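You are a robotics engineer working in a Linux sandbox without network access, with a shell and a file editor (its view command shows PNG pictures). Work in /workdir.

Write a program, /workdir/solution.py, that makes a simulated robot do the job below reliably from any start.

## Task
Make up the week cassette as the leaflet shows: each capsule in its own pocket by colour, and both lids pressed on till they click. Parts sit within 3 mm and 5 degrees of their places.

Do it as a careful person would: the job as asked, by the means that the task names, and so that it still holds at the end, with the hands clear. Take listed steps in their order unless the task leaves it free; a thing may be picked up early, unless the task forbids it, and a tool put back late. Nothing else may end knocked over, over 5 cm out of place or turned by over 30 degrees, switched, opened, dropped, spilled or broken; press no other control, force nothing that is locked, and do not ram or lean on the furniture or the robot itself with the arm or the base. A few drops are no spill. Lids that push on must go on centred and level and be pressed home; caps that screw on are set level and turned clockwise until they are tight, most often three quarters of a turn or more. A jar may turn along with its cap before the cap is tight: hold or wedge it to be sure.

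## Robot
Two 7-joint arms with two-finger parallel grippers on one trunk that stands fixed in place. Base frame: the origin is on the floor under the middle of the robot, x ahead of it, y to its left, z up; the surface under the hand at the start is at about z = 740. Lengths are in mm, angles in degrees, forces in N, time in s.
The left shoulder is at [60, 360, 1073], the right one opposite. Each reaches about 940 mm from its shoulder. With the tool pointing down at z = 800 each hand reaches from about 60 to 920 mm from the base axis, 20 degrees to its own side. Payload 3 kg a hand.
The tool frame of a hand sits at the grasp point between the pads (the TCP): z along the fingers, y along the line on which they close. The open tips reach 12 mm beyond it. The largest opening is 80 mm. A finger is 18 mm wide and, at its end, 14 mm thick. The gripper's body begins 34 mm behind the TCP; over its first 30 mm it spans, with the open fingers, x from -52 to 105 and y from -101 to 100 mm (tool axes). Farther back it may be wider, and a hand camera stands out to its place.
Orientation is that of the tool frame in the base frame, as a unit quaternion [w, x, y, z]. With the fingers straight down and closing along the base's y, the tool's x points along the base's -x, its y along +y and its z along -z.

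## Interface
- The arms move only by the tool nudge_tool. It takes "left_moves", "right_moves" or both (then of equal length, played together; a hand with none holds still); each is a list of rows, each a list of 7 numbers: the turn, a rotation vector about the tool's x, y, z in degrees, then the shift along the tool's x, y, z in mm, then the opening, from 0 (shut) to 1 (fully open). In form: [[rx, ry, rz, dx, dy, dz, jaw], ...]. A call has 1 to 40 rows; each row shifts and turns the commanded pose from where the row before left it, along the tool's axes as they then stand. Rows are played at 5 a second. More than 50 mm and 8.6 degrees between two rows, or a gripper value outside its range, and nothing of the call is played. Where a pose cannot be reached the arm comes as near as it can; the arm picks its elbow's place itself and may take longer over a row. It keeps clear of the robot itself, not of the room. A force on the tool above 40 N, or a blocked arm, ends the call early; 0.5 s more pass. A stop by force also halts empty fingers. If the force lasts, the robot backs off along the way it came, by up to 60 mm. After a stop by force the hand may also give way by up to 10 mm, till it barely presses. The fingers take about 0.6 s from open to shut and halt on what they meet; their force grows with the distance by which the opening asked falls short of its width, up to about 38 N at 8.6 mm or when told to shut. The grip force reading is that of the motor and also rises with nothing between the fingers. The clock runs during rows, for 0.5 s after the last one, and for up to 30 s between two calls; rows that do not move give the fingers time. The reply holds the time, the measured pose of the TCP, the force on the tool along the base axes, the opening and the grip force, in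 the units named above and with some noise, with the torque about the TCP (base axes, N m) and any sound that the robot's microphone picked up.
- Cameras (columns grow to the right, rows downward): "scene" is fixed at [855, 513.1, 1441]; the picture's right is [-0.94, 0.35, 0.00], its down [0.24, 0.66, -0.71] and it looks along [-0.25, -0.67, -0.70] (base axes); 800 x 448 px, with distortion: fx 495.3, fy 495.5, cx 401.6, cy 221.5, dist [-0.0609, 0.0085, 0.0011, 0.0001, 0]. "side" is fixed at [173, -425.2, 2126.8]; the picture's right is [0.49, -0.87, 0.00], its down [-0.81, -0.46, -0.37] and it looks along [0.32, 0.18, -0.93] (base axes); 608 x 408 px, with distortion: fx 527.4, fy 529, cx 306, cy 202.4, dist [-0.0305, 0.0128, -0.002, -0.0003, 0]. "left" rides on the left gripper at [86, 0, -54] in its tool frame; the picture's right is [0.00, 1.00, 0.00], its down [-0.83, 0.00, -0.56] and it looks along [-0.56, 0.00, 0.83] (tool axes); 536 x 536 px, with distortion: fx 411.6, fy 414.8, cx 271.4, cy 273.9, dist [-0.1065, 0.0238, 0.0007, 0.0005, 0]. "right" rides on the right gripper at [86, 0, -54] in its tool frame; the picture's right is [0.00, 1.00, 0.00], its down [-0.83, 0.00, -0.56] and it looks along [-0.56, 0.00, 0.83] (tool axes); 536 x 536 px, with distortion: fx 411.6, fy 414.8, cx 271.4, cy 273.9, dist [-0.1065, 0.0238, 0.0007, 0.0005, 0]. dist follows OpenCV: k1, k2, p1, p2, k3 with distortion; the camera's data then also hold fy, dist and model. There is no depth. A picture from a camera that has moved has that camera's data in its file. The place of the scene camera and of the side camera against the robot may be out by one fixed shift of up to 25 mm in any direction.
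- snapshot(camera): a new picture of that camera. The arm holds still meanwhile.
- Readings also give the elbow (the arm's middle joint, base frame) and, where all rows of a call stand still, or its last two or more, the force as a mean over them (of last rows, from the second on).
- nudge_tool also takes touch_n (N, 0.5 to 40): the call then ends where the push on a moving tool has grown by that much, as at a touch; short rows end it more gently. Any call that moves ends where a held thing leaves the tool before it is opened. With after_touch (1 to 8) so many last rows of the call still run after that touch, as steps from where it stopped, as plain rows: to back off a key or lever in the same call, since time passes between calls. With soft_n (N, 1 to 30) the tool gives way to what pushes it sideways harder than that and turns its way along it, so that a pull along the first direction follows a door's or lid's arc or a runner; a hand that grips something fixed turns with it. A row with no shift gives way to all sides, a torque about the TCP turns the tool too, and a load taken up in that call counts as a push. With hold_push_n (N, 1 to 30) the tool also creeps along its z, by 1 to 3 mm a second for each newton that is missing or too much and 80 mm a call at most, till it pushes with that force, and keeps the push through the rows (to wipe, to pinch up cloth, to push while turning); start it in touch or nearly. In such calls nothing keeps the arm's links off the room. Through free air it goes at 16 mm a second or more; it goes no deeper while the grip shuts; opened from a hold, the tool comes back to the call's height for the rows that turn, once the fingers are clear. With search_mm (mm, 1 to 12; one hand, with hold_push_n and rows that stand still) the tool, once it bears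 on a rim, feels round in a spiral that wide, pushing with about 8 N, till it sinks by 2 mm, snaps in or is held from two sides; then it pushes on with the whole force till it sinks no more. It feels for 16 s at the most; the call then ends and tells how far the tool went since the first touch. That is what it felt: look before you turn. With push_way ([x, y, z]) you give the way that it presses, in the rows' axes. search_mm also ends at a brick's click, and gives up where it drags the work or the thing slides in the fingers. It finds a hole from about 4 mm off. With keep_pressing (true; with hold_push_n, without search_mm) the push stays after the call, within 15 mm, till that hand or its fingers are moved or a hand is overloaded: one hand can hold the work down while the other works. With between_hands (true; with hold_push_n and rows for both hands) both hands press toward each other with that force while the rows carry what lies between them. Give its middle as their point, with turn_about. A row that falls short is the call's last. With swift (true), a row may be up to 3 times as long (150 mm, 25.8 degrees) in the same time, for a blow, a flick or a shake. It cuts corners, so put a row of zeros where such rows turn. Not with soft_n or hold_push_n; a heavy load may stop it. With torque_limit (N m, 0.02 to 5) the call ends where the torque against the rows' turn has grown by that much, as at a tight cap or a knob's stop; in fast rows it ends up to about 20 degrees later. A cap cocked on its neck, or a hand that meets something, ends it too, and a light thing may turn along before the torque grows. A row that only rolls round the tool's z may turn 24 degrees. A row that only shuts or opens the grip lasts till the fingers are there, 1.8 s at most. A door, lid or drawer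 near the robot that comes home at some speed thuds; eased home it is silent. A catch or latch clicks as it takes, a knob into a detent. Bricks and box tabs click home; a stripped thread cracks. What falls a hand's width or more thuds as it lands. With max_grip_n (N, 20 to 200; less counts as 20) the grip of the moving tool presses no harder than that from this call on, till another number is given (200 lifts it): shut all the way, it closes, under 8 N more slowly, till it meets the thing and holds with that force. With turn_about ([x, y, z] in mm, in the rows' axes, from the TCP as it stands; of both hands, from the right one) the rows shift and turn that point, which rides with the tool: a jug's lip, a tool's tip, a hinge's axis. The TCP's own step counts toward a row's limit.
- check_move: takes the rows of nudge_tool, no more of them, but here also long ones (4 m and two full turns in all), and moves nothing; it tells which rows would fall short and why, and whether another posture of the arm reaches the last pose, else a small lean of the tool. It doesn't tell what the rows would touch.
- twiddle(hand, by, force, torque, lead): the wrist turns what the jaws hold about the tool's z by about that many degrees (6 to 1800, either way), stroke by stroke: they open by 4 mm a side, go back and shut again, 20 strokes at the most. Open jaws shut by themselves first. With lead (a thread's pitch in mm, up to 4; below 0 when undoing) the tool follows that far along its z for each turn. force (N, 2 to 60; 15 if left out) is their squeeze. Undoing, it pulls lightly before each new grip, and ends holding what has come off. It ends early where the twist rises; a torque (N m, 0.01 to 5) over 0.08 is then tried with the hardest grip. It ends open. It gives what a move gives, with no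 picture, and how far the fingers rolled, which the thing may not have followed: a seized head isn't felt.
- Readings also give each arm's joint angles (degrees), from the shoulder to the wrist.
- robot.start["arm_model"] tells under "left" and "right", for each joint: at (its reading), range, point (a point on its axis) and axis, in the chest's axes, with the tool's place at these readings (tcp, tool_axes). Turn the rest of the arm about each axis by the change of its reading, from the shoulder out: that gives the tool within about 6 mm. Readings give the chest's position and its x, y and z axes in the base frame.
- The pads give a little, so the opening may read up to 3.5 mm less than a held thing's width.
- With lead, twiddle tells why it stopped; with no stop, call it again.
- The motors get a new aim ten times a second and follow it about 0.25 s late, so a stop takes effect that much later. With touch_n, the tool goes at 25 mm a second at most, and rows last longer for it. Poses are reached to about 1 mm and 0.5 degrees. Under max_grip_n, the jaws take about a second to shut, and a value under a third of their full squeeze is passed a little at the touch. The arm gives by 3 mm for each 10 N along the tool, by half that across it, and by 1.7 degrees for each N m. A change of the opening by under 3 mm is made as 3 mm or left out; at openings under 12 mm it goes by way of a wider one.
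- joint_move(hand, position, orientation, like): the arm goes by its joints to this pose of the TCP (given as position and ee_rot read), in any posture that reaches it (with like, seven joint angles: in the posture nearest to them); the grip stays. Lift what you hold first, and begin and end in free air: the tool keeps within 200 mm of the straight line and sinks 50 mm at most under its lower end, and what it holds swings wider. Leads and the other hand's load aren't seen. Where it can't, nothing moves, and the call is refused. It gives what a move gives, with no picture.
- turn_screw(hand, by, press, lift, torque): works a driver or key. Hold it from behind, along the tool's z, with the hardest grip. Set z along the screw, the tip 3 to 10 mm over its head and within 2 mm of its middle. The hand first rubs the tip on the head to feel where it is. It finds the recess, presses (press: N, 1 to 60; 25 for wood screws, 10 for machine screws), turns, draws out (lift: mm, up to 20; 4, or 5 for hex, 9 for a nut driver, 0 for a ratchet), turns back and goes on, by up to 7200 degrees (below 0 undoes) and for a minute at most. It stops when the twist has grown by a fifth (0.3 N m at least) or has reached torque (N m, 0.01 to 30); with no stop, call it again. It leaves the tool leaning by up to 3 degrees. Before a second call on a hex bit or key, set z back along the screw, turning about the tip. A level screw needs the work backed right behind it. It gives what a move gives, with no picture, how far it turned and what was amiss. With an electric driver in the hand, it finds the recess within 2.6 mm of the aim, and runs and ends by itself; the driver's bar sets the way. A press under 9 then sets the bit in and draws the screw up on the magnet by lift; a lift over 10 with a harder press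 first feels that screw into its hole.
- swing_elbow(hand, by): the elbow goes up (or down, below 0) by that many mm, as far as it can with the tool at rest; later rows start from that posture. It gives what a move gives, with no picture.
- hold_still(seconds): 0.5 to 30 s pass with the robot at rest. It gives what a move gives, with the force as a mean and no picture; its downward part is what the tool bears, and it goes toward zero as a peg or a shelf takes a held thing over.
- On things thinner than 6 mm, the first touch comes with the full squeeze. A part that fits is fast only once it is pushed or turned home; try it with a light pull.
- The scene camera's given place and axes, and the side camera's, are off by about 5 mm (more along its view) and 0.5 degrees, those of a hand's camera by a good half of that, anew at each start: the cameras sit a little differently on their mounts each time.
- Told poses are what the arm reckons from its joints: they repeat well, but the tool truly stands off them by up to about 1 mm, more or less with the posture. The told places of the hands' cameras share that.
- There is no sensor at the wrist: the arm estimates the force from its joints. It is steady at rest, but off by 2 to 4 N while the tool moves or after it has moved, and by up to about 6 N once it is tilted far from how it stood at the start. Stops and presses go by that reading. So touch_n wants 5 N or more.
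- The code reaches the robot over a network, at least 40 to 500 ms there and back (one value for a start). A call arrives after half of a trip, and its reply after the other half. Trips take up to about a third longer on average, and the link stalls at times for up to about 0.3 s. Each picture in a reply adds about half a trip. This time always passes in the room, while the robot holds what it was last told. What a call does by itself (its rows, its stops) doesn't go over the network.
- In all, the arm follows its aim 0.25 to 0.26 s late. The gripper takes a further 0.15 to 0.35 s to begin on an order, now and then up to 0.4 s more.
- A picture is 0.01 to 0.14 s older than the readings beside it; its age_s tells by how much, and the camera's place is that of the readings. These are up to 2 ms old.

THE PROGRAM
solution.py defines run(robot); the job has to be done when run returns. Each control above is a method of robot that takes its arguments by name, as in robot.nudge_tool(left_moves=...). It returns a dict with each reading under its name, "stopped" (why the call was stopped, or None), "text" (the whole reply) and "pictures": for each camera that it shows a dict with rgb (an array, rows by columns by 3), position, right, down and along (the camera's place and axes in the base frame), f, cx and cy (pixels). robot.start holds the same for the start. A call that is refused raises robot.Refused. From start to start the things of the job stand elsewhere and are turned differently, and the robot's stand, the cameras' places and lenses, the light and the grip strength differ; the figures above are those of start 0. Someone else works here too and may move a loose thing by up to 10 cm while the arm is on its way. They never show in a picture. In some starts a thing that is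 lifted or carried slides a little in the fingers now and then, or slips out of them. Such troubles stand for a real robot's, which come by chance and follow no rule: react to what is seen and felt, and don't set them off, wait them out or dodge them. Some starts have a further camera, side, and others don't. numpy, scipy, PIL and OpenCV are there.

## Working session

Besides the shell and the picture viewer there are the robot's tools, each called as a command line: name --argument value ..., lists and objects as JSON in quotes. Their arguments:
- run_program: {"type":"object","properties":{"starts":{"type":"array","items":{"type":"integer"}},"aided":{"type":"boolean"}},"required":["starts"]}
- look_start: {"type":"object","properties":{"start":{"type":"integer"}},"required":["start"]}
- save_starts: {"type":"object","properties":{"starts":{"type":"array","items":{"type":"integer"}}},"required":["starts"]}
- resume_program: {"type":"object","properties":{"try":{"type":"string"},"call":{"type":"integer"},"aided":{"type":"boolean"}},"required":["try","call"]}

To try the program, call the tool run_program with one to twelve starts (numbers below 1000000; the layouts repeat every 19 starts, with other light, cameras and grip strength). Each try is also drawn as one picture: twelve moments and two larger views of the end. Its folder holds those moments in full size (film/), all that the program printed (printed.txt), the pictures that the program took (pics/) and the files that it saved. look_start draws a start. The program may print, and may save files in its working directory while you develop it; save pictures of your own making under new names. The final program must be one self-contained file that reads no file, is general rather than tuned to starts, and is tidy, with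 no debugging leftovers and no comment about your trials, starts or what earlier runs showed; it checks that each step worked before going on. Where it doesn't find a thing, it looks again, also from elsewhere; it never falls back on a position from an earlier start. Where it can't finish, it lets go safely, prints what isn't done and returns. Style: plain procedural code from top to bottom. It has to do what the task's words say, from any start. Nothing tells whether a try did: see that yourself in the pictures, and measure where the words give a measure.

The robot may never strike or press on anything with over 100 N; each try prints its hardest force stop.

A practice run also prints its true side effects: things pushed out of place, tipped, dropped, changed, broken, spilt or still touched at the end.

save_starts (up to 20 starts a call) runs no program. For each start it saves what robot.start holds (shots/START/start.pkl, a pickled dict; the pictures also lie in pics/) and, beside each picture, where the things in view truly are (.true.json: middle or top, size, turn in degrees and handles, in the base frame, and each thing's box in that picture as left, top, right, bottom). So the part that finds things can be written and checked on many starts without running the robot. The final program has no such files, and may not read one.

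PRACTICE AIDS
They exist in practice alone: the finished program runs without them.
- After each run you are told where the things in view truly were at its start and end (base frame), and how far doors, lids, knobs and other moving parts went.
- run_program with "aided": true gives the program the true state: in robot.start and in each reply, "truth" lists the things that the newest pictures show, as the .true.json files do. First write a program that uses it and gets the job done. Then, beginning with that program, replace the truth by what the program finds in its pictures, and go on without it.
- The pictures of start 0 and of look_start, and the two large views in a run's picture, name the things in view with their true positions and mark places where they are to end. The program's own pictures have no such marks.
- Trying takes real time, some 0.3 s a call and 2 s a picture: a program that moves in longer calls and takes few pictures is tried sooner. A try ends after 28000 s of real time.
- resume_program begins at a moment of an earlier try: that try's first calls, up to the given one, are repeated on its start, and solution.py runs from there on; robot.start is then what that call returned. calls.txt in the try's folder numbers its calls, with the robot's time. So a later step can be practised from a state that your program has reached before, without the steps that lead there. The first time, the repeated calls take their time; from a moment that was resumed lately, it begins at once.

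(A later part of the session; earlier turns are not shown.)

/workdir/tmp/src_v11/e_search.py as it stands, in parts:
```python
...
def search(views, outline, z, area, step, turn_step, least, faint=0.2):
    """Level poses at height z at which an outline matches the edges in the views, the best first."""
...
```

View /workdir/tmp/o.png

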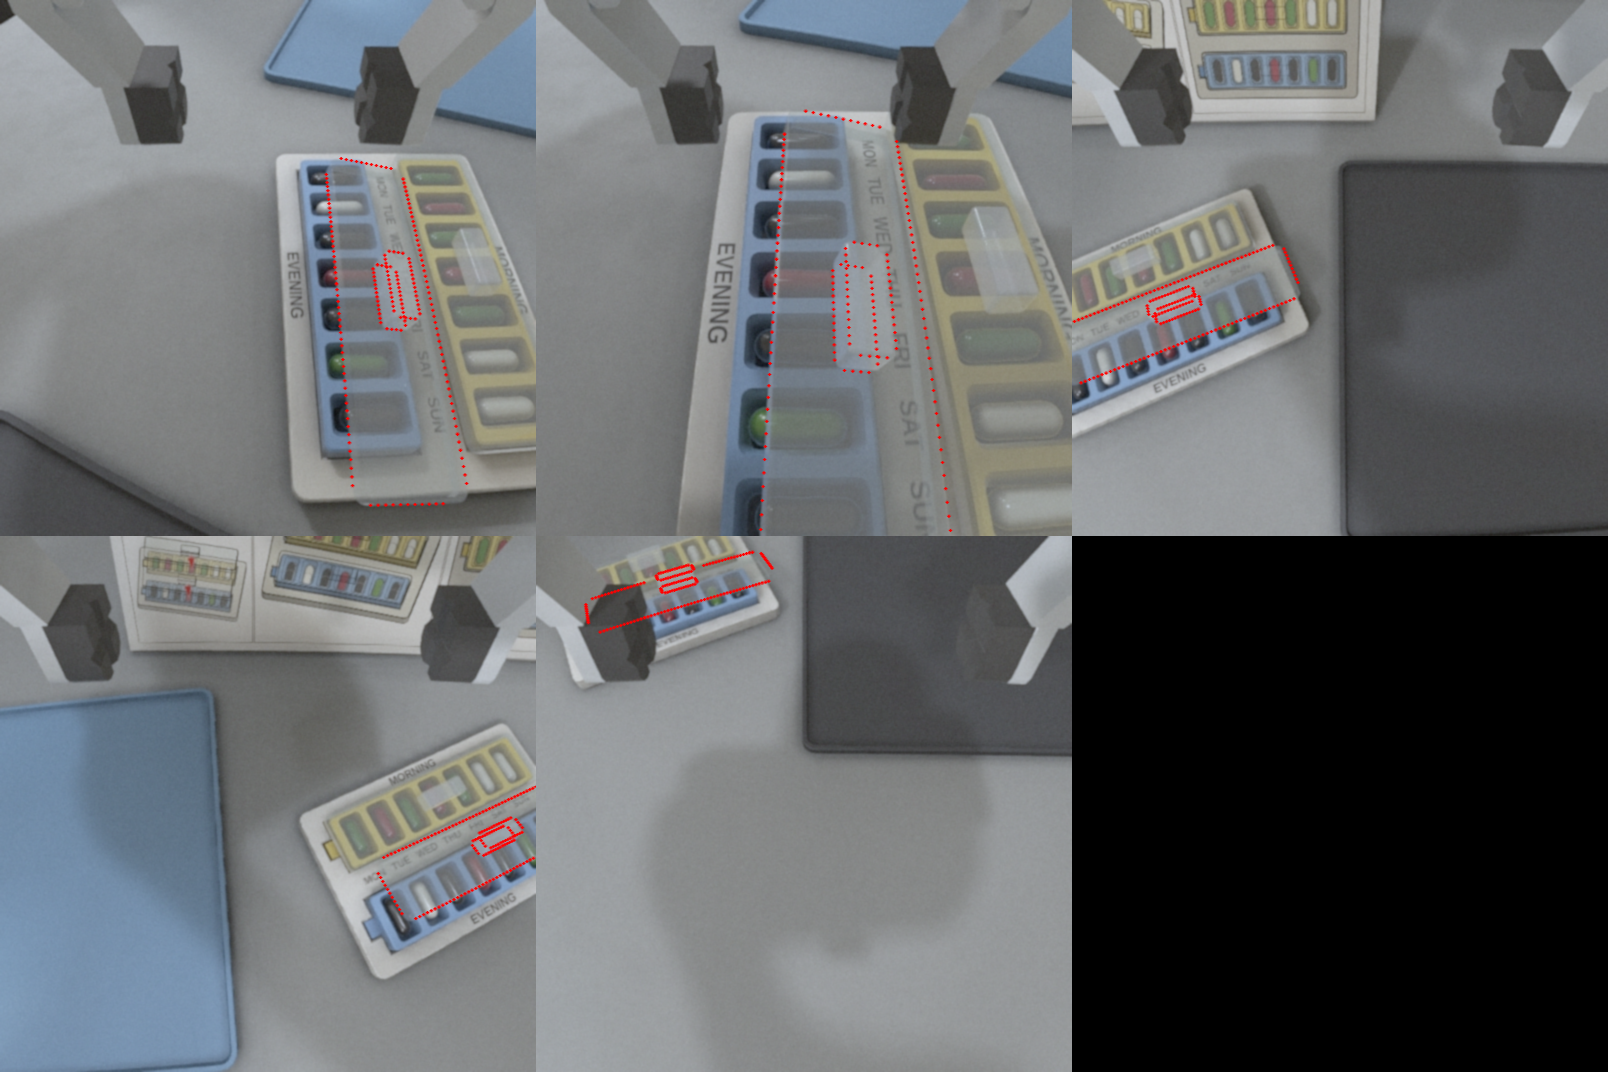

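```bash
cd /workdir; cat > tmp/t2.py <<'E'
import glob,re
rows=[]
for f in sorted(glob.glob('/workdir/runs/03[0-9]*/log.txt')):
    t=open(f).read()
    if '=== lids' not in t: continue
    L=t[t.index('=== lids'):].splitlines()
    for i,l in enumerate(L):
        m=re.search(r'part (\(.*?\)) ([\d.]+)',l)
        if m and i+1<len(L) and L[i+1].startswith('grasp'):
            m0=re.search(r'part (\(.*?\)) ([\d.]+)',L[i-1])
            ok=not L[i+2].startswith('width')
            rows.append((float(m.group(2)),float(m0.group(2)) if m0 else None,ok,f.split('/')[3],m.group(1),L[i+1][:40]))
rows.sort(key=lambda r:r[0])
print(len(rows))
for r in rows[:30]: print(r)
print([r for r in rows[30:] if not r[2]])
# survey merits
M=[]
for f in sorted(glob.glob('/workdir/runs/03[0-9]*/log.txt')):
    for l in open(f):
        m=re.search(r'(?:^| )lids((?: [\d.]+\(.*?\))*)\s*$',l)
        if m and '===' not in l:
            M.append((f.split('/')[3],re.findall(r' ([\d.]+)\((\S+ \S+ \S+)',m.group(1))))
for f,m in M:
    if any(float(a)<0.8 for a,_ in m): print(f,m)
E
python3 tmp/t2.py
```

```text
103
(0.92, 0.88, True, '035_start74', '(663.8 -193.2 758.4 y-9.4 l33.7,-5.7)', 'grasp (-0.5 -0.2 0.7 y0.3 l-0.1,-0.1)')
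(0.92, 1.02, True, '037_start95', '(599.4 -225.5 768.2 y52.0 l3.4,-4.0)', 'grasp (-0.5 -0.3 0.3 y-0.2 l-0.1,0.2)')
(0.94, 0.89, True, '035_start75', '(612.1 -253.7 769.2 y-31.2 l-1.3,-2.0)', 'grasp (0.0 0.4 0.1 y-0.1 l0.2,-0.1)')
(0.94, 0.8, True, '036_start78', '(772.7 -422.4 752.8 y89.6 l-0.5,-0.6)', 'grasp (-0.5 0.2 0.4 y-0.1 l0.1,0.3)')
(0.96, 0.93, True, '037_start94', '(636.9 -268.9 778.9 y-31.5 l3.9,2.9)', 'grasp (0.6 -0.2 -0.0 y0.1 l-0.2,0.1)')
(0.96, 1.0, True, '037_start94', '(483.5 -66.7 747.7 y-0.8 l0.9,-0.2)', 'grasp (0.4 0.2 0.3 y0.0 l-0.2,0.0)')
(0.96, 0.91, True, '038_start98', '(654.2 -263.3 767.6 y77.2 l5.4,-11.4)', 'grasp (-0.7 -0.5 -0.2 y-0.0 l0.1,0.1)')
(0.97, 0.94, True, '035_start71', '(609.0 -28.8 755.7 y-0.7 l-2.2,-5.0)', 'grasp (-0.2 -0.3 -0.2 y-0.0 l0.0,-0.1)')
(0.98, 1.04, True, '032_start59', '(771.1 -424.8 751.3 y90.1 l-0.1,0.5)', 'grasp (-0.4 -0.2 0.0 y0.3 l0.1,-0.1)')
(0.98, 1.07, True, '032_start68', '(761.3 -489.9 752.2 y88.5 l0.1,-0.5)', 'grasp (-0.1 0.5 -0.4 y0.2 l0.0,-0.1)')
(0.98, 0.87, True, '035_start69', '(775.3 -575.2 751.9 y95.1 l0.1,-0.1)', 'grasp (0.5 -0.1 -0.3 y-0.3 l0.1,0.1)')
(0.98, 1.04, True, '037_start94', '(490.7 -110.5 747.4 y-0.4 l-0.7,-0.1)', 'grasp (0.9 0.0 0.1 y-0.2 l0.1,-0.0)')
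(0.98, 1.14, True, '038_start88', '(705.7 -580.7 752.6 y95.0 l0.1,-0.4)', 'grasp (-0.4 -0.4 0.3 y-0.0 l0.0,0.0)')
(0.98, 1.1, True, '038_start99', '(699.4 -374.9 751.1 y87.4 l0.0,0.8)', 'grasp (0.1 -0.1 -0.0 y0.2 l-0.2,-0.4)')
(0.99, 1.1, True, '032_start67', '(779.4 -449.0 752.0 y94.1 l-0.1,-0.1)', 'grasp (-0.0 -0.4 0.9 y-0.2 l0.2,-0.1)')
(0.99, 1.08, True, '035_start74', '(832.5 -426.8 751.9 y86.7 l0.2,-0.3)', 'grasp (-0.3 -0.0 0.3 y-0.0 l0.1,-0.1)')
(0.99, 0.97, True, '036_start81', '(594.2 -156.1 755.3 y25.9 l-4.8,-6.6)', 'grasp (0.4 0.5 0.3 y-0.3 l0.1,0.1)')
(0.99, 1.01, True, '036_start81', '(822.9 -291.7 750.1 y94.6 l1.3,-1.8)', 'grasp (-1.2 -0.5 0.3 y0.2 l-0.0,-0.2)')
(0.99, 1.13, True, '036_start82', '(810.2 -495.2 752.1 y76.2 l0.0,-0.3)', 'grasp (0.2 0.0 0.2 y0.4 l0.0,-0.0)')
(0.99, 1.12, True, '036_start84', '(693.8 -434.7 752.3 y76.3 l0.1,0.5)', 'grasp (0.2 -0.3 0.5 y0.3 l-0.0,-0.1)')
(0.99, 1.06, True, '037_start92', '(771.2 -374.8 751.9 y90.0 l0.0,0.0)', 'grasp (-0.1 0.2 0.3 y0.2 l0.0,-0.1)')
(0.99, 1.07, True, '037_start93', '(761.9 -423.3 751.4 y86.5 l-0.2,-0.8)', 'grasp (0.2 -0.1 0.1 y-0.2 l0.1,0.2)')
(0.99, 1.07, True, '038_start88', '(775.5 -574.2 752.5 y95.0 l0.2,-0.4)', 'grasp (-0.0 -0.4 0.2 y-0.0 l0.3,0.1)')
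(1.0, 1.08, True, '030_start50', '(705.7 -582.5 751.7 y95.1 l0.1,-0.1)', 'grasp (0.4 -0.1 -0.2 y0.2 l0.1,0.1)')
(1.0, 1.1, True, '032_start60', '(777.4 -507.4 752.0 y88.0 l0.1,-0.4)', 'grasp (0.2 -0.5 0.6 y0.0 l0.2,-0.2)')
(1.0, 1.1, True, '032_start61', '(698.3 -374.0 751.7 y88.0 l0.2,0.3)', 'grasp (-0.5 -0.5 0.4 y0.1 l0.1,-0.1)')
(1.0, 1.15, True, '032_start66', '(801.6 -569.7 751.6 y87.8 l0.1,0.3)', 'grasp (-0.1 0.1 0.4 y-0.1 l-0.1,-0.2)')
(1.0, 1.09, True, '032_start66', '(719.4 -548.5 751.5 y93.7 l-0.0,1.0)', 'grasp (0.6 -0.4 0.6 y0.0 l0.3,-0.2)')
(1.0, 1.11, True, '032_start68', '(831.3 -491.6 752.2 y88.5 l0.1,-0.6)', 'grasp (0.3 -0.1 -0.1 y0.0 l0.2,0.2)')
(1.0, 1.02, True, '035_start71', '(758.2 -390.4 751.4 y87.5 l0.2,-0.3)', 'grasp (0.2 -0.2 0.3 y0.1 l-0.0,0.0)')
[]
032_start59 [('0.88', '770.0 -425.5 756.3'), ('0.73', '700.9 -426.0 752.5')]
032_start61 [('0.94', '768.6 -377.2 754.1'), ('0.90', '698.4 -374.7 752.8'), ('0.50', '694.7 -66.2 755.5')]
032_start64 [('0.97', '789.4 -381.5 755.6'), ('0.79', '718.6 -381.8 755.7')]
032_start64 [('0.97', '788.8 -382.0 755.6'), ('0.76', '721.9 -384.1 750.1')]
032_start65 [('0.83', '759.2 -486.6 750.3'), ('0.69', '696.1 -436.3 752.1')]
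033_start21 [('0.83', '771.6 -424.6 754.2'), ('0.75', '700.7 -425.5 753.7')]
033_start21 [('0.83', '771.3 -422.7 754.7'), ('0.75', '701.0 -425.2 753.5')]
034_start21 [('0.84', '767.0 -424.2 762.7'), ('0.77', '700.7 -425.4 753.6')]
034_start21 [('0.75', '773.0 -423.9 751.4'), ('0.70', '701.2 -425.5 753.0')]
034_start21 [('0.81', '769.6 -423.4 758.3'), ('0.74', '702.7 -424.3 755.0')]
035_start71 [('0.82', '757.1 -389.0 759.6'), ('0.61', '812.6 218.6 764.6')]
035_start71 [('0.93', '821.6 -393.7 764.0'), ('0.82', '758.3 -390.3 757.6'), ('0.53', '825.8 218.9 751.2')]
035_start71 [('0.98', '739.5 -113.9 768.3'), ('0.77', '758.0 -390.0 758.0')]
035_start71 [('0.92', '738.3 -350.3 751.3'), ('0.71', '786.2 -77.1 771.2'), ('0.70', '608.8 -29.1 757.9')]
035_start71 [('0.79', '739.1 -350.9 750.3'), ('0.77', '610.6 -29.2 749.6')]
035_start72 [('0.94', '804.2 -359.1 753.7'), ('0.78', '734.7 -352.3 756.7')]
035_start73 [('0.94', '773.1 -375.6 750.7'), ('0.78', '690.7 -416.9 753.4'), ('0.49', '586.8 -130.3 778.4')]
035_start73 [('0.88', '690.1 -415.3 754.4'), ('0.85', '603.7 -175.9 769.3'), ('0.59', '656.3 -223.4 762.9')]
035_start73 [('0.75', '668.4 -148.8 768.4')]
035_start74 [('0.76', '765.0 -420.9 747.6')]
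035_start74 [('0.63', '663.7 -193.4 760.6')]
035_start75 [('0.87', '806.9 -512.2 775.2'), ('0.73', '746.7 -511.3 765.6')]
035_start75 [('0.98', '812.3 -511.1 767.4'), ('0.77', '747.0 -511.4 765.1')]
035_start75 [('0.90', '810.3 -507.8 770.1'), ('0.74', '751.2 -511.8 754.2')]
035_start75 [('0.88', '811.8 -510.6 768.9'), ('0.79', '695.9 -490.5 754.4')]
035_start75 [('0.68', '825.1 -507.7 748.4'), ('0.83', '695.5 -491.4 754.3'), ('0.49', '625.0 -314.9 772.9')]
035_start75 [('0.64', '811.1 -510.4 769.3'), ('0.81', '695.9 -490.9 753.4')]
035_start75 [('0.67', '810.3 -510.4 771.1'), ('0.87', '695.2 -490.5 754.4')]
035_start75 [('0.46', '815.2 -509.1 763.6'), ('0.80', '695.1 -491.4 754.1')]
035_start76 [('0.89', '776.7 -461.8 752.5'), ('0.77', '701.9 -480.3 751.6')]
035_start76 [('0.87', '776.1 -461.9 754.0'), ('0.73', '702.5 -479.9 751.1')]
035_start76 [('0.91', '775.2 -462.5 756.2'), ('0.86', '703.0 -480.6 750.6'), ('0.49', '739.6 197.4 756.0')]
036_start77 [('1.00', '777.7 -367.2 755.2'), ('0.84', '709.3 -369.5 751.1'), ('0.62', '711.7 304.4 776.5')]
036_start78 [('0.88', '766.1 -425.8 764.4'), ('0.76', '701.7 -425.2 753.2')]
036_start81 [('1.00', '823.3 -292.5 749.7'), ('0.87', '752.8 -297.2 751.0'), ('0.49', '374.8 -628.6 761.6')]
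036_start81 [('1.01', '823.4 -292.5 749.2'), ('0.85', '754.1 -297.0 747.7'), ('0.52', '614.8 -92.2 769.0'), ('0.49', '376.9 -624.6 778.6')]
036_start81 [('1.01', '823.7 -292.3 749.1'), ('0.74', '592.2 -156.8 757.7'), ('0.50', '372.7 -631.5 758.3')]
036_start83 [('0.85', '788.8 -380.0 751.1'), ('0.71', '717.9 -380.5 751.8')]
036_start83 [('0.92', '788.8 -379.4 751.6'), ('0.79', '720.7 -382.9 747.8')]
036_start84 [('0.88', '758.3 -488.5 751.6'), ('0.75', '697.0 -435.3 750.8')]
036_start85 [('1.02', '804.3 -571.0 750.4'), ('0.91', '722.1 -549.8 749.8'), ('0.54', '612.3 -263.7 755.2')]
036_start85 [('1.07', '803.2 -571.5 751.6'), ('0.83', '721.4 -550.5 750.2'), ('0.54', '721.8 -446.7 751.0')]
037_start87 [('0.97', '702.2 -469.5 754.0'), ('0.97', '831.7 -492.8 755.4'), ('0.47', '698.8 -87.8 764.9')]
037_start88 [('0.98', '777.5 -576.3 750.8'), ('0.79', '707.9 -582.8 750.0')]
037_start88 [('0.87', '777.6 -577.1 750.2'), ('0.76', '707.6 -583.5 749.7')]
037_start89 [('0.95', '631.3 -219.2 767.1'), ('0.46', '661.7 -571.5 776.9')]
037_start90 [('0.80', '757.2 -392.9 755.8'), ('0.46', '772.5 -41.8 772.1')]
037_start90 [('0.90', '821.9 -394.8 760.4'), ('0.87', '757.2 -392.6 756.3'), ('0.70', '788.1 -76.3 764.1')]
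037_start90 [('0.79', '753.4 -391.9 762.9')]
037_start90 [('0.90', '827.3 -395.6 752.4'), ('0.87', '757.5 -392.6 755.7'), ('0.66', '790.2 -75.3 761.6')]
037_start90 [('0.81', '755.2 -391.8 759.6'), ('0.70', '784.7 -75.5 766.6')]
037_start90 [('0.90', '820.4 -394.4 762.6'), ('0.78', '756.1 -390.7 758.2')]
037_start90 [('0.90', '827.1 -395.6 752.9'), ('0.88', '757.7 -393.0 755.6'), ('0.70', '790.4 -75.5 760.6')]
037_start90 [('0.79', '753.1 -392.3 763.5')]
037_start90 [('0.91', '826.7 -395.6 753.3'), ('0.87', '757.5 -392.9 755.5'), ('0.52', '776.9 -74.2 782.4')]
037_start90 [('0.79', '753.1 -392.3 761.1'), ('0.60', '815.8 -89.8 747.1')]
037_start90 [('0.91', '758.2 -392.7 754.3'), ('0.89', '829.5 -395.0 749.3'), ('0.78', '783.9 -77.6 769.9')]
037_start92 [('0.90', '766.6 -374.7 762.4'), ('0.78', '693.1 -414.6 749.3'), ('0.50', '585.8 -129.3 769.5')]
037_start92 [('0.89', '771.0 -374.6 754.2'), ('0.78', '693.2 -418.6 749.1')]
037_start93 [('0.77', '761.5 -425.6 749.5')]
037_start93 [('0.81', '829.6 -427.1 751.6'), ('0.72', '756.9 -423.4 760.8')]
037_start94 [('0.92', '810.4 -511.6 769.0'), ('0.78', '750.8 -511.0 756.8')]
037_start95 [('0.84', '776.4 -462.2 756.7'), ('0.77', '703.4 -480.5 753.8')]
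037_start95 [('0.89', '779.0 -462.0 752.2'), ('0.77', '705.2 -480.0 750.7')]
037_start95 [('0.92', '778.2 -462.5 752.7'), ('0.74', '704.1 -480.5 751.3'), ('0.51', '742.2 197.1 753.7')]
037_start95 [('0.82', '776.8 -463.3 756.6'), ('0.69', '703.8 -481.0 754.2')]
037_start95 [('0.89', '777.3 -463.4 755.0'), ('0.78', '704.3 -480.7 751.2')]
037_start95 [('0.82', '776.8 -463.5 756.8'), ('0.71', '704.2 -480.8 753.9')]
037_start95 [('0.65', '599.4 -226.3 769.9')]
038_start100 [('1.01', '823.5 -292.3 750.7'), ('0.87', '753.9 -297.1 751.1'), ('0.51', '687.1 -86.7 762.1')]
038_start101 [('1.03', '811.5 -493.4 750.6'), ('0.87', '740.8 -476.9 751.9'), ('0.47', '735.4 -74.2 763.9'), ('0.47', '635.9 -109.4 778.3')]
038_start88 [('0.86', '773.9 -577.1 758.2'), ('0.76', '707.4 -583.3 750.1')]
038_start90 [('0.78', '759.9 -392.9 749.2')]
038_start90 [('0.90', '821.2 -393.9 761.7'), ('0.75', '757.6 -390.6 755.9')]
038_start90 [('0.78', '753.3 -392.0 763.2'), ('0.66', '787.2 -78.1 765.5')]
038_start90 [('0.91', '829.8 -392.8 748.5'), ('0.79', '757.2 -388.7 755.9'), ('0.55', '757.5 -56.0 754.9')]
038_start96 [('0.99', '778.9 -365.0 758.0'), ('0.78', '710.7 -369.5 753.9'), ('0.53', '710.5 308.3 764.7')]
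038_start97 [('0.90', '765.4 -424.1 763.6'), ('0.76', '698.6 -424.1 763.4')]
038_start97 [('0.55', '643.6 -146.2 775.3')]
038_start97 [('0.46', '608.4 -170.8 763.0')]
038_start97 [('0.49', '688.2 -539.7 761.4')]
038_start97 [('0.51', '651.6 -173.2 766.0')]
038_start97 [('0.61', '677.4 -207.5 768.9')]
038_start98 [('0.89', '707.9 -508.8 748.7'), ('0.77', '652.7 -263.8 769.1')]
038_start99 [('0.89', '766.0 -378.7 757.6'), ('0.83', '697.6 -374.8 752.8'), ('0.47', '694.6 -66.8 749.5')]
```

```bash
cd /workdir; cat tmp/dev.py; cat src/z_debug.py; cat src/j_run.py; grep -n "doubts" src/*.py; ls tmp/*.py | head -80
```

```text
# usage: dev.py RUN VIEW driver.py  -> solution.py that resumes with the state of that view; prints the call number
import sys,base64,subprocess
exec(open('/workdir/tmp/lib.py').read())
run,n,drv=sys.argv[1],int(sys.argv[2]),sys.argv[3]
e=loadviews(run)[n]; st=dict(e['state'])
calls=[l.split()[0] for l in open(f'/workdir/runs/{run}/calls.txt') if 'snapshot' in l]
def lit(o):
    if isinstance(o,np.ndarray): return 'np.array(%r)'%o.tolist()
    if isinstance(o,dict): return '{'+','.join(f'{k!r}:{lit(v)}' for k,v in o.items())+'}'
    if isinstance(o,(list,tuple)): return ('[%s]' if isinstance(o,list) else '(%s,)')%','.join(map(lit,o))
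    return repr(o) if not isinstance(o,np.generic) else repr(o.item())
subprocess.run(['python3','/workdir/tmp/build.py','debug'])
open('/workdir/solution.py','a').write(f'''

def run(robot):
    work = dict(robot=robot, reading=robot.start, busy={e['hand']!r}, opening={{h: robot.start[h + '_width'] for h in SIDES}}, capsules=[], misses=[], doubts=[], closed=set(), heard='',
                shoulder={{h: np.array([60., 360. * SIDES[h], 1073.]) for h in SIDES}},
                plan={{'morning': 'green red green red green white white'.split(), 'evening': 'black white black red black green black'.split()}})
    work.update({lit(st)})
    HOOK(work)
    drive(work, {e['hand']!r})

'''+open(drv).read())
print('resume',run,'call',calls[n-1],'hand',e['hand'])
import pickle  #DBG
np.set_printoptions(suppress=True, precision=2, linewidth=170)  #DBG
DBS = {'n': 0, 'truth': []}  #DBG
def LOG(*a, end='\n'): print(*a, end=end, file=open('log.txt', 'a'))  #DBG
def PS(T): return 'None' if T is None else '(%.1f %.1f %.1f y%.1f l%.1f,%.1f)' % (*T[:3, 3], yaw_of(T), *lean_of(T))  #DBG
def HOOK(work):  #DBG
    robot = work['robot']; snap = robot.snapshot  #DBG
    def snapshot(**k):  #DBG
        r = snap(**k); DBS['truth'] = r.get('truth') or []; return r  #DBG
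    import types; work['robot'] = types.SimpleNamespace(snapshot=snapshot, nudge_tool=robot.nudge_tool, Refused=robot.Refused, start=robot.start, joint_move=robot.joint_move)  #DBG
def TRUE(work, name, T):  #DBG
    c = [t for t in DBS['truth'] if name in t['name']]  #DBG
    if not c: return ''  #DBG
    t = min(c, key=lambda t: np.linalg.norm(np.array(t['centre'][:2]) - T[:2, 3]))  #DBG
    return 'T[%d %d %d y%d t%d]' % (*t['centre'], t['yaw'], t['tilt'])  #DBG
def KEEP(work, hand, picture, view):  #DBG
    DBS['n'] += 1; LOG('   #%d' % DBS['n'], end=' '); DBS['j'] = work['reading'][hand + '_joint angles']  #DBG
    state = {k: work[k] for k in ('cassette', 'mat', 'strips', 'lids', 'seated', 'sheet', 'mount', 'told', 'filled', 'capsules', 'closed', 'opening', 'misses', 'doubts', 'plan', 'gain')}  #DBG
    with open('views.pkl', 'ab') as f: pickle.dump(dict(n=DBS['n'], joints=DBS['j'], hand=hand, H=view['hand'], width=grip_width(work, hand), truth=DBS['truth'], state=state, pic={k: v for k, v in picture.items() if k != 'rgb'}, png=cv2.imencode('.png', np.asarray(picture['rgb']))[1]), f)  #DBG
def REL(work, pocket):  #DBG
    c = [t for t in DBS['truth'] if 'capsule' in t['name'] and np.linalg.norm(np.array(t['centre'][:2]) - pocket[:2, 3]) < 11]; k = [t for t in DBS['truth'] if 'cassette' in t['name']]  #DBG
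    if not c or not k: return 'R[]'  #DBG
    p = carry(inverse(pocket), c[0]['centre']); return 'R[%.1f %.1f z%d yaw %d]' % (p[0], p[1], c[0]['centre'][2], wrap(c[0]['yaw'] - k[0]['yaw'] - 90, 180))  #DBG
def FINAL(work):  #DBG
    for name in ROWS:  #DBG
        seat = work["cassette"] @ seat_of(name); work["opening"]["right"] = 80  #DBG
        travel(work, "right", easiest(work, "right", seat @ pose((0, 0, 76), 90))); v = look(work, "right")  #DBG
        f, share, _ = fit_outline([v], lid_outline, raised(seat, LID_SEAT), (2, 2, 3, 1, 3, 2), (3, 2, 1)); LOG('final lid', name, PS(inverse(seat) @ f), round(share, 2))  #DBG
SLIPS = dict(strip=0, lid=0, capsule=0)  #DBG
def SLIP(work, hand, rows):  #DBG
    w = grip_width(work, hand); kind = 'strip' if 35 < w < 40 else 'lid' if 10.5 < w < 13 else 'capsule' if 7 < w < 10 else None  #DBG
    length = sum(np.linalg.norm(r[3:6]) for r in rows)  #DBG
    rng = DBS.setdefault('rng', np.random.default_rng(int(abs(work['robot'].start['left_position'][0]) * 10)))  #DBG
    if work['opening'][hand] or not kind or length < 35 or rng.random() >= SLIPS[kind] or DBS.get(kind, 0) >= SLIPS.get('most', 2): return False  #DBG
    DBS[kind] = DBS.get(kind, 0) + 1; k = min(int(rng.integers(max(1, len(rows) - 3), len(rows) + 2) if rng.random() < .5 else rng.integers(1, len(rows) + 1)), 36)  #DBG
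    rows = (rows + [[0] * 7] * 4)[:k + 3]; rows = [r[:6] + [(w + 6) / 80 if i >= k - 2 else 0] for i, r in enumerate(rows)]  #DBG
    work['robot'].nudge_tool(**{hand + '_moves': rows}); work['reading'] = work['robot'].nudge_tool(**{hand + '_moves': [[0] * 7] * 3})  #DBG
    LOG('FAKE SLIP', kind, PS(hand_pose(work, hand)), grip_width(work, hand)); return True  #DBG
def JOLT(work):  #DBG
    T = work['reading'].get('truth') or []; c = [t for t in T if 'cassette' in t['name']]  #DBG
    if not c: return ''  #DBG
    F = pose(c[0]['centre'], c[0]['yaw']); out = {}  #DBG
    for t in T:  #DBG
        p = carry(inverse(F), t['centre'])  #DBG
        if 'capsule' in t['name'] and abs(p[1]) < 40: out[('M' if p[1] > 0 else 'E') + str(int(round(p[0] / 22)) + 3)] = int(wrap(t['yaw'] - c[0]['yaw'] - 90, 180))  #DBG
    old = DBS.get('caps', {}); DBS['caps'] = out  #DBG
    return ' '.join('JOLT %s:%d>%d' % (k, old[k], v) for k, v in out.items() if k in old and abs(v - old[k]) > 1)  #DBG

# ---------------------------------------------------------------- the job

def make_up(work):
    """Do the leaflet's steps in their order.  Returns what is left undone."""
    for round_number in range(3):
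        if take_stock(work, round_number):
            break
    if work["plan"] is None or work["cassette"] is None or work["mat"] is None:
        return ["anything: the leaflet, the cassette or the mat was not found"]
    for name in ROWS:
        LOG('=== strip', name, work["reading"]["time_s"])  #DBG
        if not seat_strip(work, name):
            return [f"the {name} strip and all steps after it"]
    pockets = [(name, index) for name in ROWS for index in range(len(POCKETS))]
    for _ in range(2):
        for name, index in pockets:
            LOG('=== pocket', name, index, work["reading"]["time_s"])  #DBG
            fill_pocket(work, name, index)
        check_pockets(work)
        if len(work["filled"]) == len(pockets):
            break
    undone = [f"{name} pocket {index + 1}" for name, index in pockets
              if work["filled"].get((name, index)) != work["plan"][name][index]]
    if undone:
        return undone + ["the lids"]
    LOG('=== lids', work["reading"]["time_s"])  #DBG
    undone = [f"the {name} lid" for name in ROWS if not close_strip(work, name)]
    FINAL(work)  #DBG
    return undone


def run(robot):
    start = robot.start
    chest = np.array(start["chest position"])
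    work = {"robot": robot, "reading": start, "busy": None, "opening": dict.fromkeys(SIDES, 80.0),
            "shoulder": {hand: chest + start["arm_model"][hand]["point"][0] for hand in SIDES},
            "told": {}, "mount": {}, "gain": {}, "sheet": None, "plan": None, "cassette": None, "mat": None,
            "strips": {}, "lids": [], "capsules": [], "misses": [], "doubts": [], "heard": "",
            "seated": set(), "filled": {}, "closed": set()}
    HOOK(work)  #DBG
    try:
        park(work, "right")
        undone = make_up(work)
    except robot.Refused as refusal:
        undone = [f"the rest, after a refused move ({refusal})"]
    for hand in SIDES:
        if work["opening"][hand] == 0 and grip_width(work, hand) > 3:
            lower(work, hand, hand_pose(work, hand)[2, 3] - TABLE - FINGER_TIP, 30)
            let_go(work, hand)
        park(work, hand)
    print("Not done: " + ", ".join(undone) if undone else "The cassette is made up and both lids have clicked.")
src/g_survey.py:104:    lids = [(merit - 0.1 * sum(box_distance(doubt, LID, lid[:3, 3]) < 0 for doubt in work["doubts"]), lid)
src/h_parts.py:326:        work["doubts"].append(guess)
src/j_run.py:39:            "strips": {}, "lids": [], "capsules": [], "misses": [], "doubts": [], "heard": "",
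src/z_debug.py:18:    state = {k: work[k] for k in ('cassette', 'mat', 'strips', 'lids', 'seated', 'sheet', 'mount', 'told', 'filled', 'capsules', 'closed', 'opening', 'misses', 'doubts', 'plan', 'gain')}  #DBG
tmp/base.py
tmp/base2.py
tmp/build.py
tmp/cal1.py
tmp/cal2.py
tmp/collect.py
tmp/d1.py
tmp/d2.py
tmp/dev.py
tmp/drv_caps.py
tmp/drv_drop.py
tmp/drv_lid.py
tmp/drv_press.py
tmp/drv_scan.py
tmp/drv_st.py
tmp/drv_sw.py
tmp/drv_tip.py
tmp/ds.py
tmp/e1.py
tmp/e10.py
tmp/e11.py
tmp/e2.py
tmp/e3.py
tmp/e4.py
tmp/e5.py
tmp/e6.py
tmp/e7.py
tmp/e8.py
tmp/e9.py
tmp/ed.py
tmp/ev.py
tmp/f1.py
tmp/f2.py
tmp/f3.py
tmp/f4.py
tmp/f5.py
tmp/final.py
tmp/g1.py
tmp/g10.py
tmp/g2.py
tmp/g3.py
tmp/g4.py
tmp/g5.py
tmp/g6.py
tmp/g7.py
tmp/g8.py
tmp/g9.py
tmp/h1.py
tmp/h2.py
tmp/h3.py
tmp/jd.py
tmp/k1.py
tmp/k2.py
tmp/k3.py
tmp/k4.py
tmp/k5.py
tmp/k6.py
tmp/k7.py
tmp/lib.py
tmp/lint.py
tmp/m.py
tmp/m1.py
tmp/m2.py
tmp/m3.py
tmp/m4.py
tmp/m5.py
tmp/m6.py
tmp/mk_inhand.py
tmp/mont.py
tmp/n1.py
tmp/n10.py
tmp/n2.py
tmp/n3.py
tmp/n4.py
tmp/n5.py
tmp/n6.py
tmp/n7.py
tmp/n8.py
tmp/n9.py
tmp/pk.py
```

```bash
cd /workdir; cat src/f_arms.py
```

```text
# ---------------------------------------------------------------- arms

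def hand_pose(work, hand):
    w, x, y, z = work["reading"][hand + "_ee_rot"]
    frame = pose(work["reading"][hand + "_position"])
    frame[:3, :3] = Rotation.from_quat([x, y, z, w]).as_matrix()
    return frame @ TOOL_AXES


def grip_width(work, hand):
    return work["reading"][hand + "_width"]


def outward(work, hand, frame):
    """The level direction from an arm's shoulder to a place."""
    return unit((frame[:3, 3] - work["shoulder"][hand]) * (1, 1, 0))


def easy_yaw(work, hand, frame):
    """The hand's yaw at which its wrist stands in the middle of its range."""
    x, y, _ = outward(work, hand, frame)
    return np.degrees(np.arctan2(y, x)) - 45 * SIDES[hand]


def sheet_gap(work, frame):
    """How far a hand at this pose keeps from the leaflet."""
    if work["sheet"] is None:
        return np.inf
    hull = carry(inverse(work["sheet"]) @ frame, HAND_HULL)
    return np.min(np.maximum(hull[:, 2], np.abs(hull[:, 0]) - SHEET[0] - 4))


def strain(work, hand, frame):
    """How awkward a pose is for an arm: 0 when easy, infinite when out of reach or too near the leaflet."""
    wrist = frame[:3, 3] + 207 * frame[:3, 2] - 88 * outward(work, hand, frame)
    stretch = np.linalg.norm(wrist - work["shoulder"][hand])
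    twist = abs(wrap(yaw_of(frame) - easy_yaw(work, hand, frame)))
    room = sheet_gap(work, frame)
    if stretch > 712 or room < 5:
        return np.inf
    return (max(0, stretch - 685) / 8 + twist / 200 + max(0, twist - 140) ** 2 / 30 + max(0, 25 - room) / 6
            + np.linalg.norm(lean_of(frame)) / 4)


def leanings(work, hand, frame):
    """Ways to tip the fingers outward, which adds reach and takes the hand back from the leaflet."""
    return [angle * np.cross(outward(work, hand, frame), UP)[:2] for angle in (0, 6, 12, 20)]


def play(work, hand, rows, **options):
    """Play rows of turn and shift, with the fingers as they were last told.  Returns why it stopped, or None."""
    rows = [[*map(float, row), work["opening"][hand] / 80] for row in rows]
    if SLIP(work, hand, rows): return work["reading"]["stopped"] or "slip"  #DBG
    for first in range(0, len(rows), 40):
        work["reading"] = work["robot"].nudge_tool(**{hand + "_moves": rows[first:first + 40]}, **options)
        work["heard"] += work["reading"].get("heard") or ""
        if work["reading"].get("heard"): LOG('heard', work["reading"]["heard"])  #DBG
        if work["reading"]["stopped"]:
            LOG('stopped', hand, work["reading"]["stopped"].replace("the force on the tool changed by as much as was asked; the commanded pose now lies on the row's line, as far along as the tool got", "touch")[8:], PS(hand_pose(work, hand)))  #DBG
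            break
    return work["reading"]["stopped"]


def row_between(first, second):
    step = inverse(first @ TOOL_AXES) @ second @ TOOL_AXES
    return [*Rotation.from_matrix(step[:3, :3]).as_rotvec(degrees=True), *step[:3, 3]]


def move(work, hand, *goals, step=35.0):
    """Go through the poses in straight lines, turning the way that the wrist allows and keeping off the leaflet."""
    here = last = hand_pose(work, hand)
    expected = easy_yaw(work, hand, here) + SIDES[hand] * (work["reading"][hand + "_joint angles"][6] + 45)
    yaw = expected + wrap(yaw_of(here) - expected)
    rows = []
    for goal in goals:
        turn, tip = wrap(yaw_of(goal) - yaw), lean_of(goal) - lean_of(here)
        if abs(turn) > 15:
            turn = easy_yaw(work, hand, goal) + wrap(yaw_of(goal) - easy_yaw(work, hand, goal)) - yaw
        shift = goal[:3, 3] - here[:3, 3]
        count = int(max(np.linalg.norm(shift) / step, (abs(turn) + np.linalg.norm(tip)) / 8)) + 1
        for part in np.arange(1, count + 1) / count:
            frame = pose(here[:3, 3] + part * shift, yaw + part * turn, lean_of(here) + part * tip)
            if sheet_gap(work, frame) < 2:
                frame = shifted(frame, (2 - sheet_gap(work, frame)) * work["sheet"][:3, 2])
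            pieces = int(gap(last, frame)[0] / 48) + 1
            rows += [np.divide(row_between(last, frame), pieces)] * pieces
            last = frame
        rows.append([0] * 6)
        here, yaw = goal, yaw + turn
    stopped = play(work, hand, rows)
    if gap(hand_pose(work, hand), goals[-1])[0] > 4: LOG('off goal', hand, PS(goals[-1]), PS(hand_pose(work, hand)), work["reading"][hand + "_joint angles"])  #DBG
    return not stopped


def settle(work, hand, goal, within):
    """Correct the hand's pose till it is within so many mm of the goal.  Tells whether it came near."""
    for _ in range(4):
        distance, angle = gap(hand_pose(work, hand), goal)
        if distance < within and angle < 0.6 * within:
            return True
        if not move(work, hand, goal):
            return False
    distance, angle = gap(hand_pose(work, hand), goal)
    LOG('settle', round(distance, 2), round(angle, 2))  #DBG
    return distance < within + 1.5 and angle < within + 0.5


def raised(frame, height):
    return shifted(frame, height * UP)


def rise(work, hand, z):
    """Go straight up to that height, if the hand is lower."""
    here = hand_pose(work, hand)
    return here[2, 3] > z - 2 or move(work, hand, raised(here, z - here[2, 3]), step=15.0)


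def is_contorted(work, hand):
    return abs(work["reading"][hand + "_joint angles"][2]) > 45


def travel(work, hand, goal):
    """Take an empty hand to a pose by way of a height at which it passes over everything."""
    if work["busy"] not in (hand, None):
        park(work, work["busy"])
    if is_contorted(work, hand):
        park(work, hand)
    work["busy"] = hand
    rise(work, hand, TABLE + 70)
    if goal[2, 3] < TABLE + 70:
        return move(work, hand, raised(goal, TABLE + 70 - goal[2, 3]), goal)
    return move(work, hand, goal)


def park(work, hand):
    """Take an arm out of the way, and there back to its usual posture if it has drifted from that."""
    place = (540, 520 * SIDES[hand], TABLE + 210)
    rise(work, hand, TABLE + 130)
    move(work, hand, pose(place))
    work["busy"] = None
    if is_contorted(work, hand):
        LOG('CONTORTED', work["reading"][hand + "_joint angles"])  #DBG
        robot, like = work["robot"], [angle * SIDES[hand] ** (joint + 1) for joint, angle in enumerate(RESTING_JOINTS)]
        with suppress(robot.Refused):
            work["reading"] = robot.joint_move(hand=hand, position=list(place), orientation=[0, 0, 1, 0], like=like)
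        LOG('now', work["reading"][hand + "_joint angles"], work["reading"]["stopped"])  #DBG


def lower(work, hand, depth, careful, force=8, way=-UP):
    """Go down by depth, the last part of it slowly, and stop at a touch.  Tells whether there was one."""
    down = (hand_pose(work, hand) @ TOOL_AXES)[:3, :3].T @ way
    rows = []
    for length, step in ((depth - careful, 4.0), (min(depth, careful), 1.3)):
        count = int(np.ceil(max(length, 0) / step))
        rows += [[0, 0, 0, *(down * length / max(count, 1))]] * count
    return bool(rows) and bool(play(work, hand, rows, touch_n=force))


def creep(work, hand, shift, step=0.5, **options):
    """Shift the hand slowly along the base axes from where it was last told to be.  Returns why it stopped, or None."""
    count = int(np.linalg.norm(shift) / step) + 1
    row = [0, 0, 0, *((hand_pose(work, hand) @ TOOL_AXES)[:3, :3].T @ shift / count)]
    return play(work, hand, [row] * count, **options)


def touch_down(work, hand, seat):
    """Lower a held part toward where the hand is at the seat pose.  Returns how far above that it stops."""
    creep(work, hand, (seat[2, 3] - 5 - hand_pose(work, hand)[2, 3]) * UP, 0.6, touch_n=7)
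    LOG('lowered', PS(inverse(seat) @ hand_pose(work, hand)), work["reading"][hand + "_force"], JOLT(work))  #DBG
    return hand_pose(work, hand)[2, 3] - seat[2, 3]


def set_fingers(work, hand, opening):
    work["opening"][hand] = opening
    play(work, hand, [[0] * 6] * 3, max_grip_n=GRIP_FORCE)
    return grip_width(work, hand)


def look(work, hand, picture=None):
    """A view from a hand's camera, of a new picture unless one is given."""
    picture = picture or work["robot"].snapshot(camera=hand)["pictures"][hand]
    frame = camera_pose(picture) @ inverse(work["told"][hand])
    view = make_view(picture, frame, work["mount"][hand], work["gain"][hand])
    KEEP(work, hand, picture, view)  #DBG
    return dict(hiding_fingers(view, grip_width(work, hand)), whole=view["free"])
```

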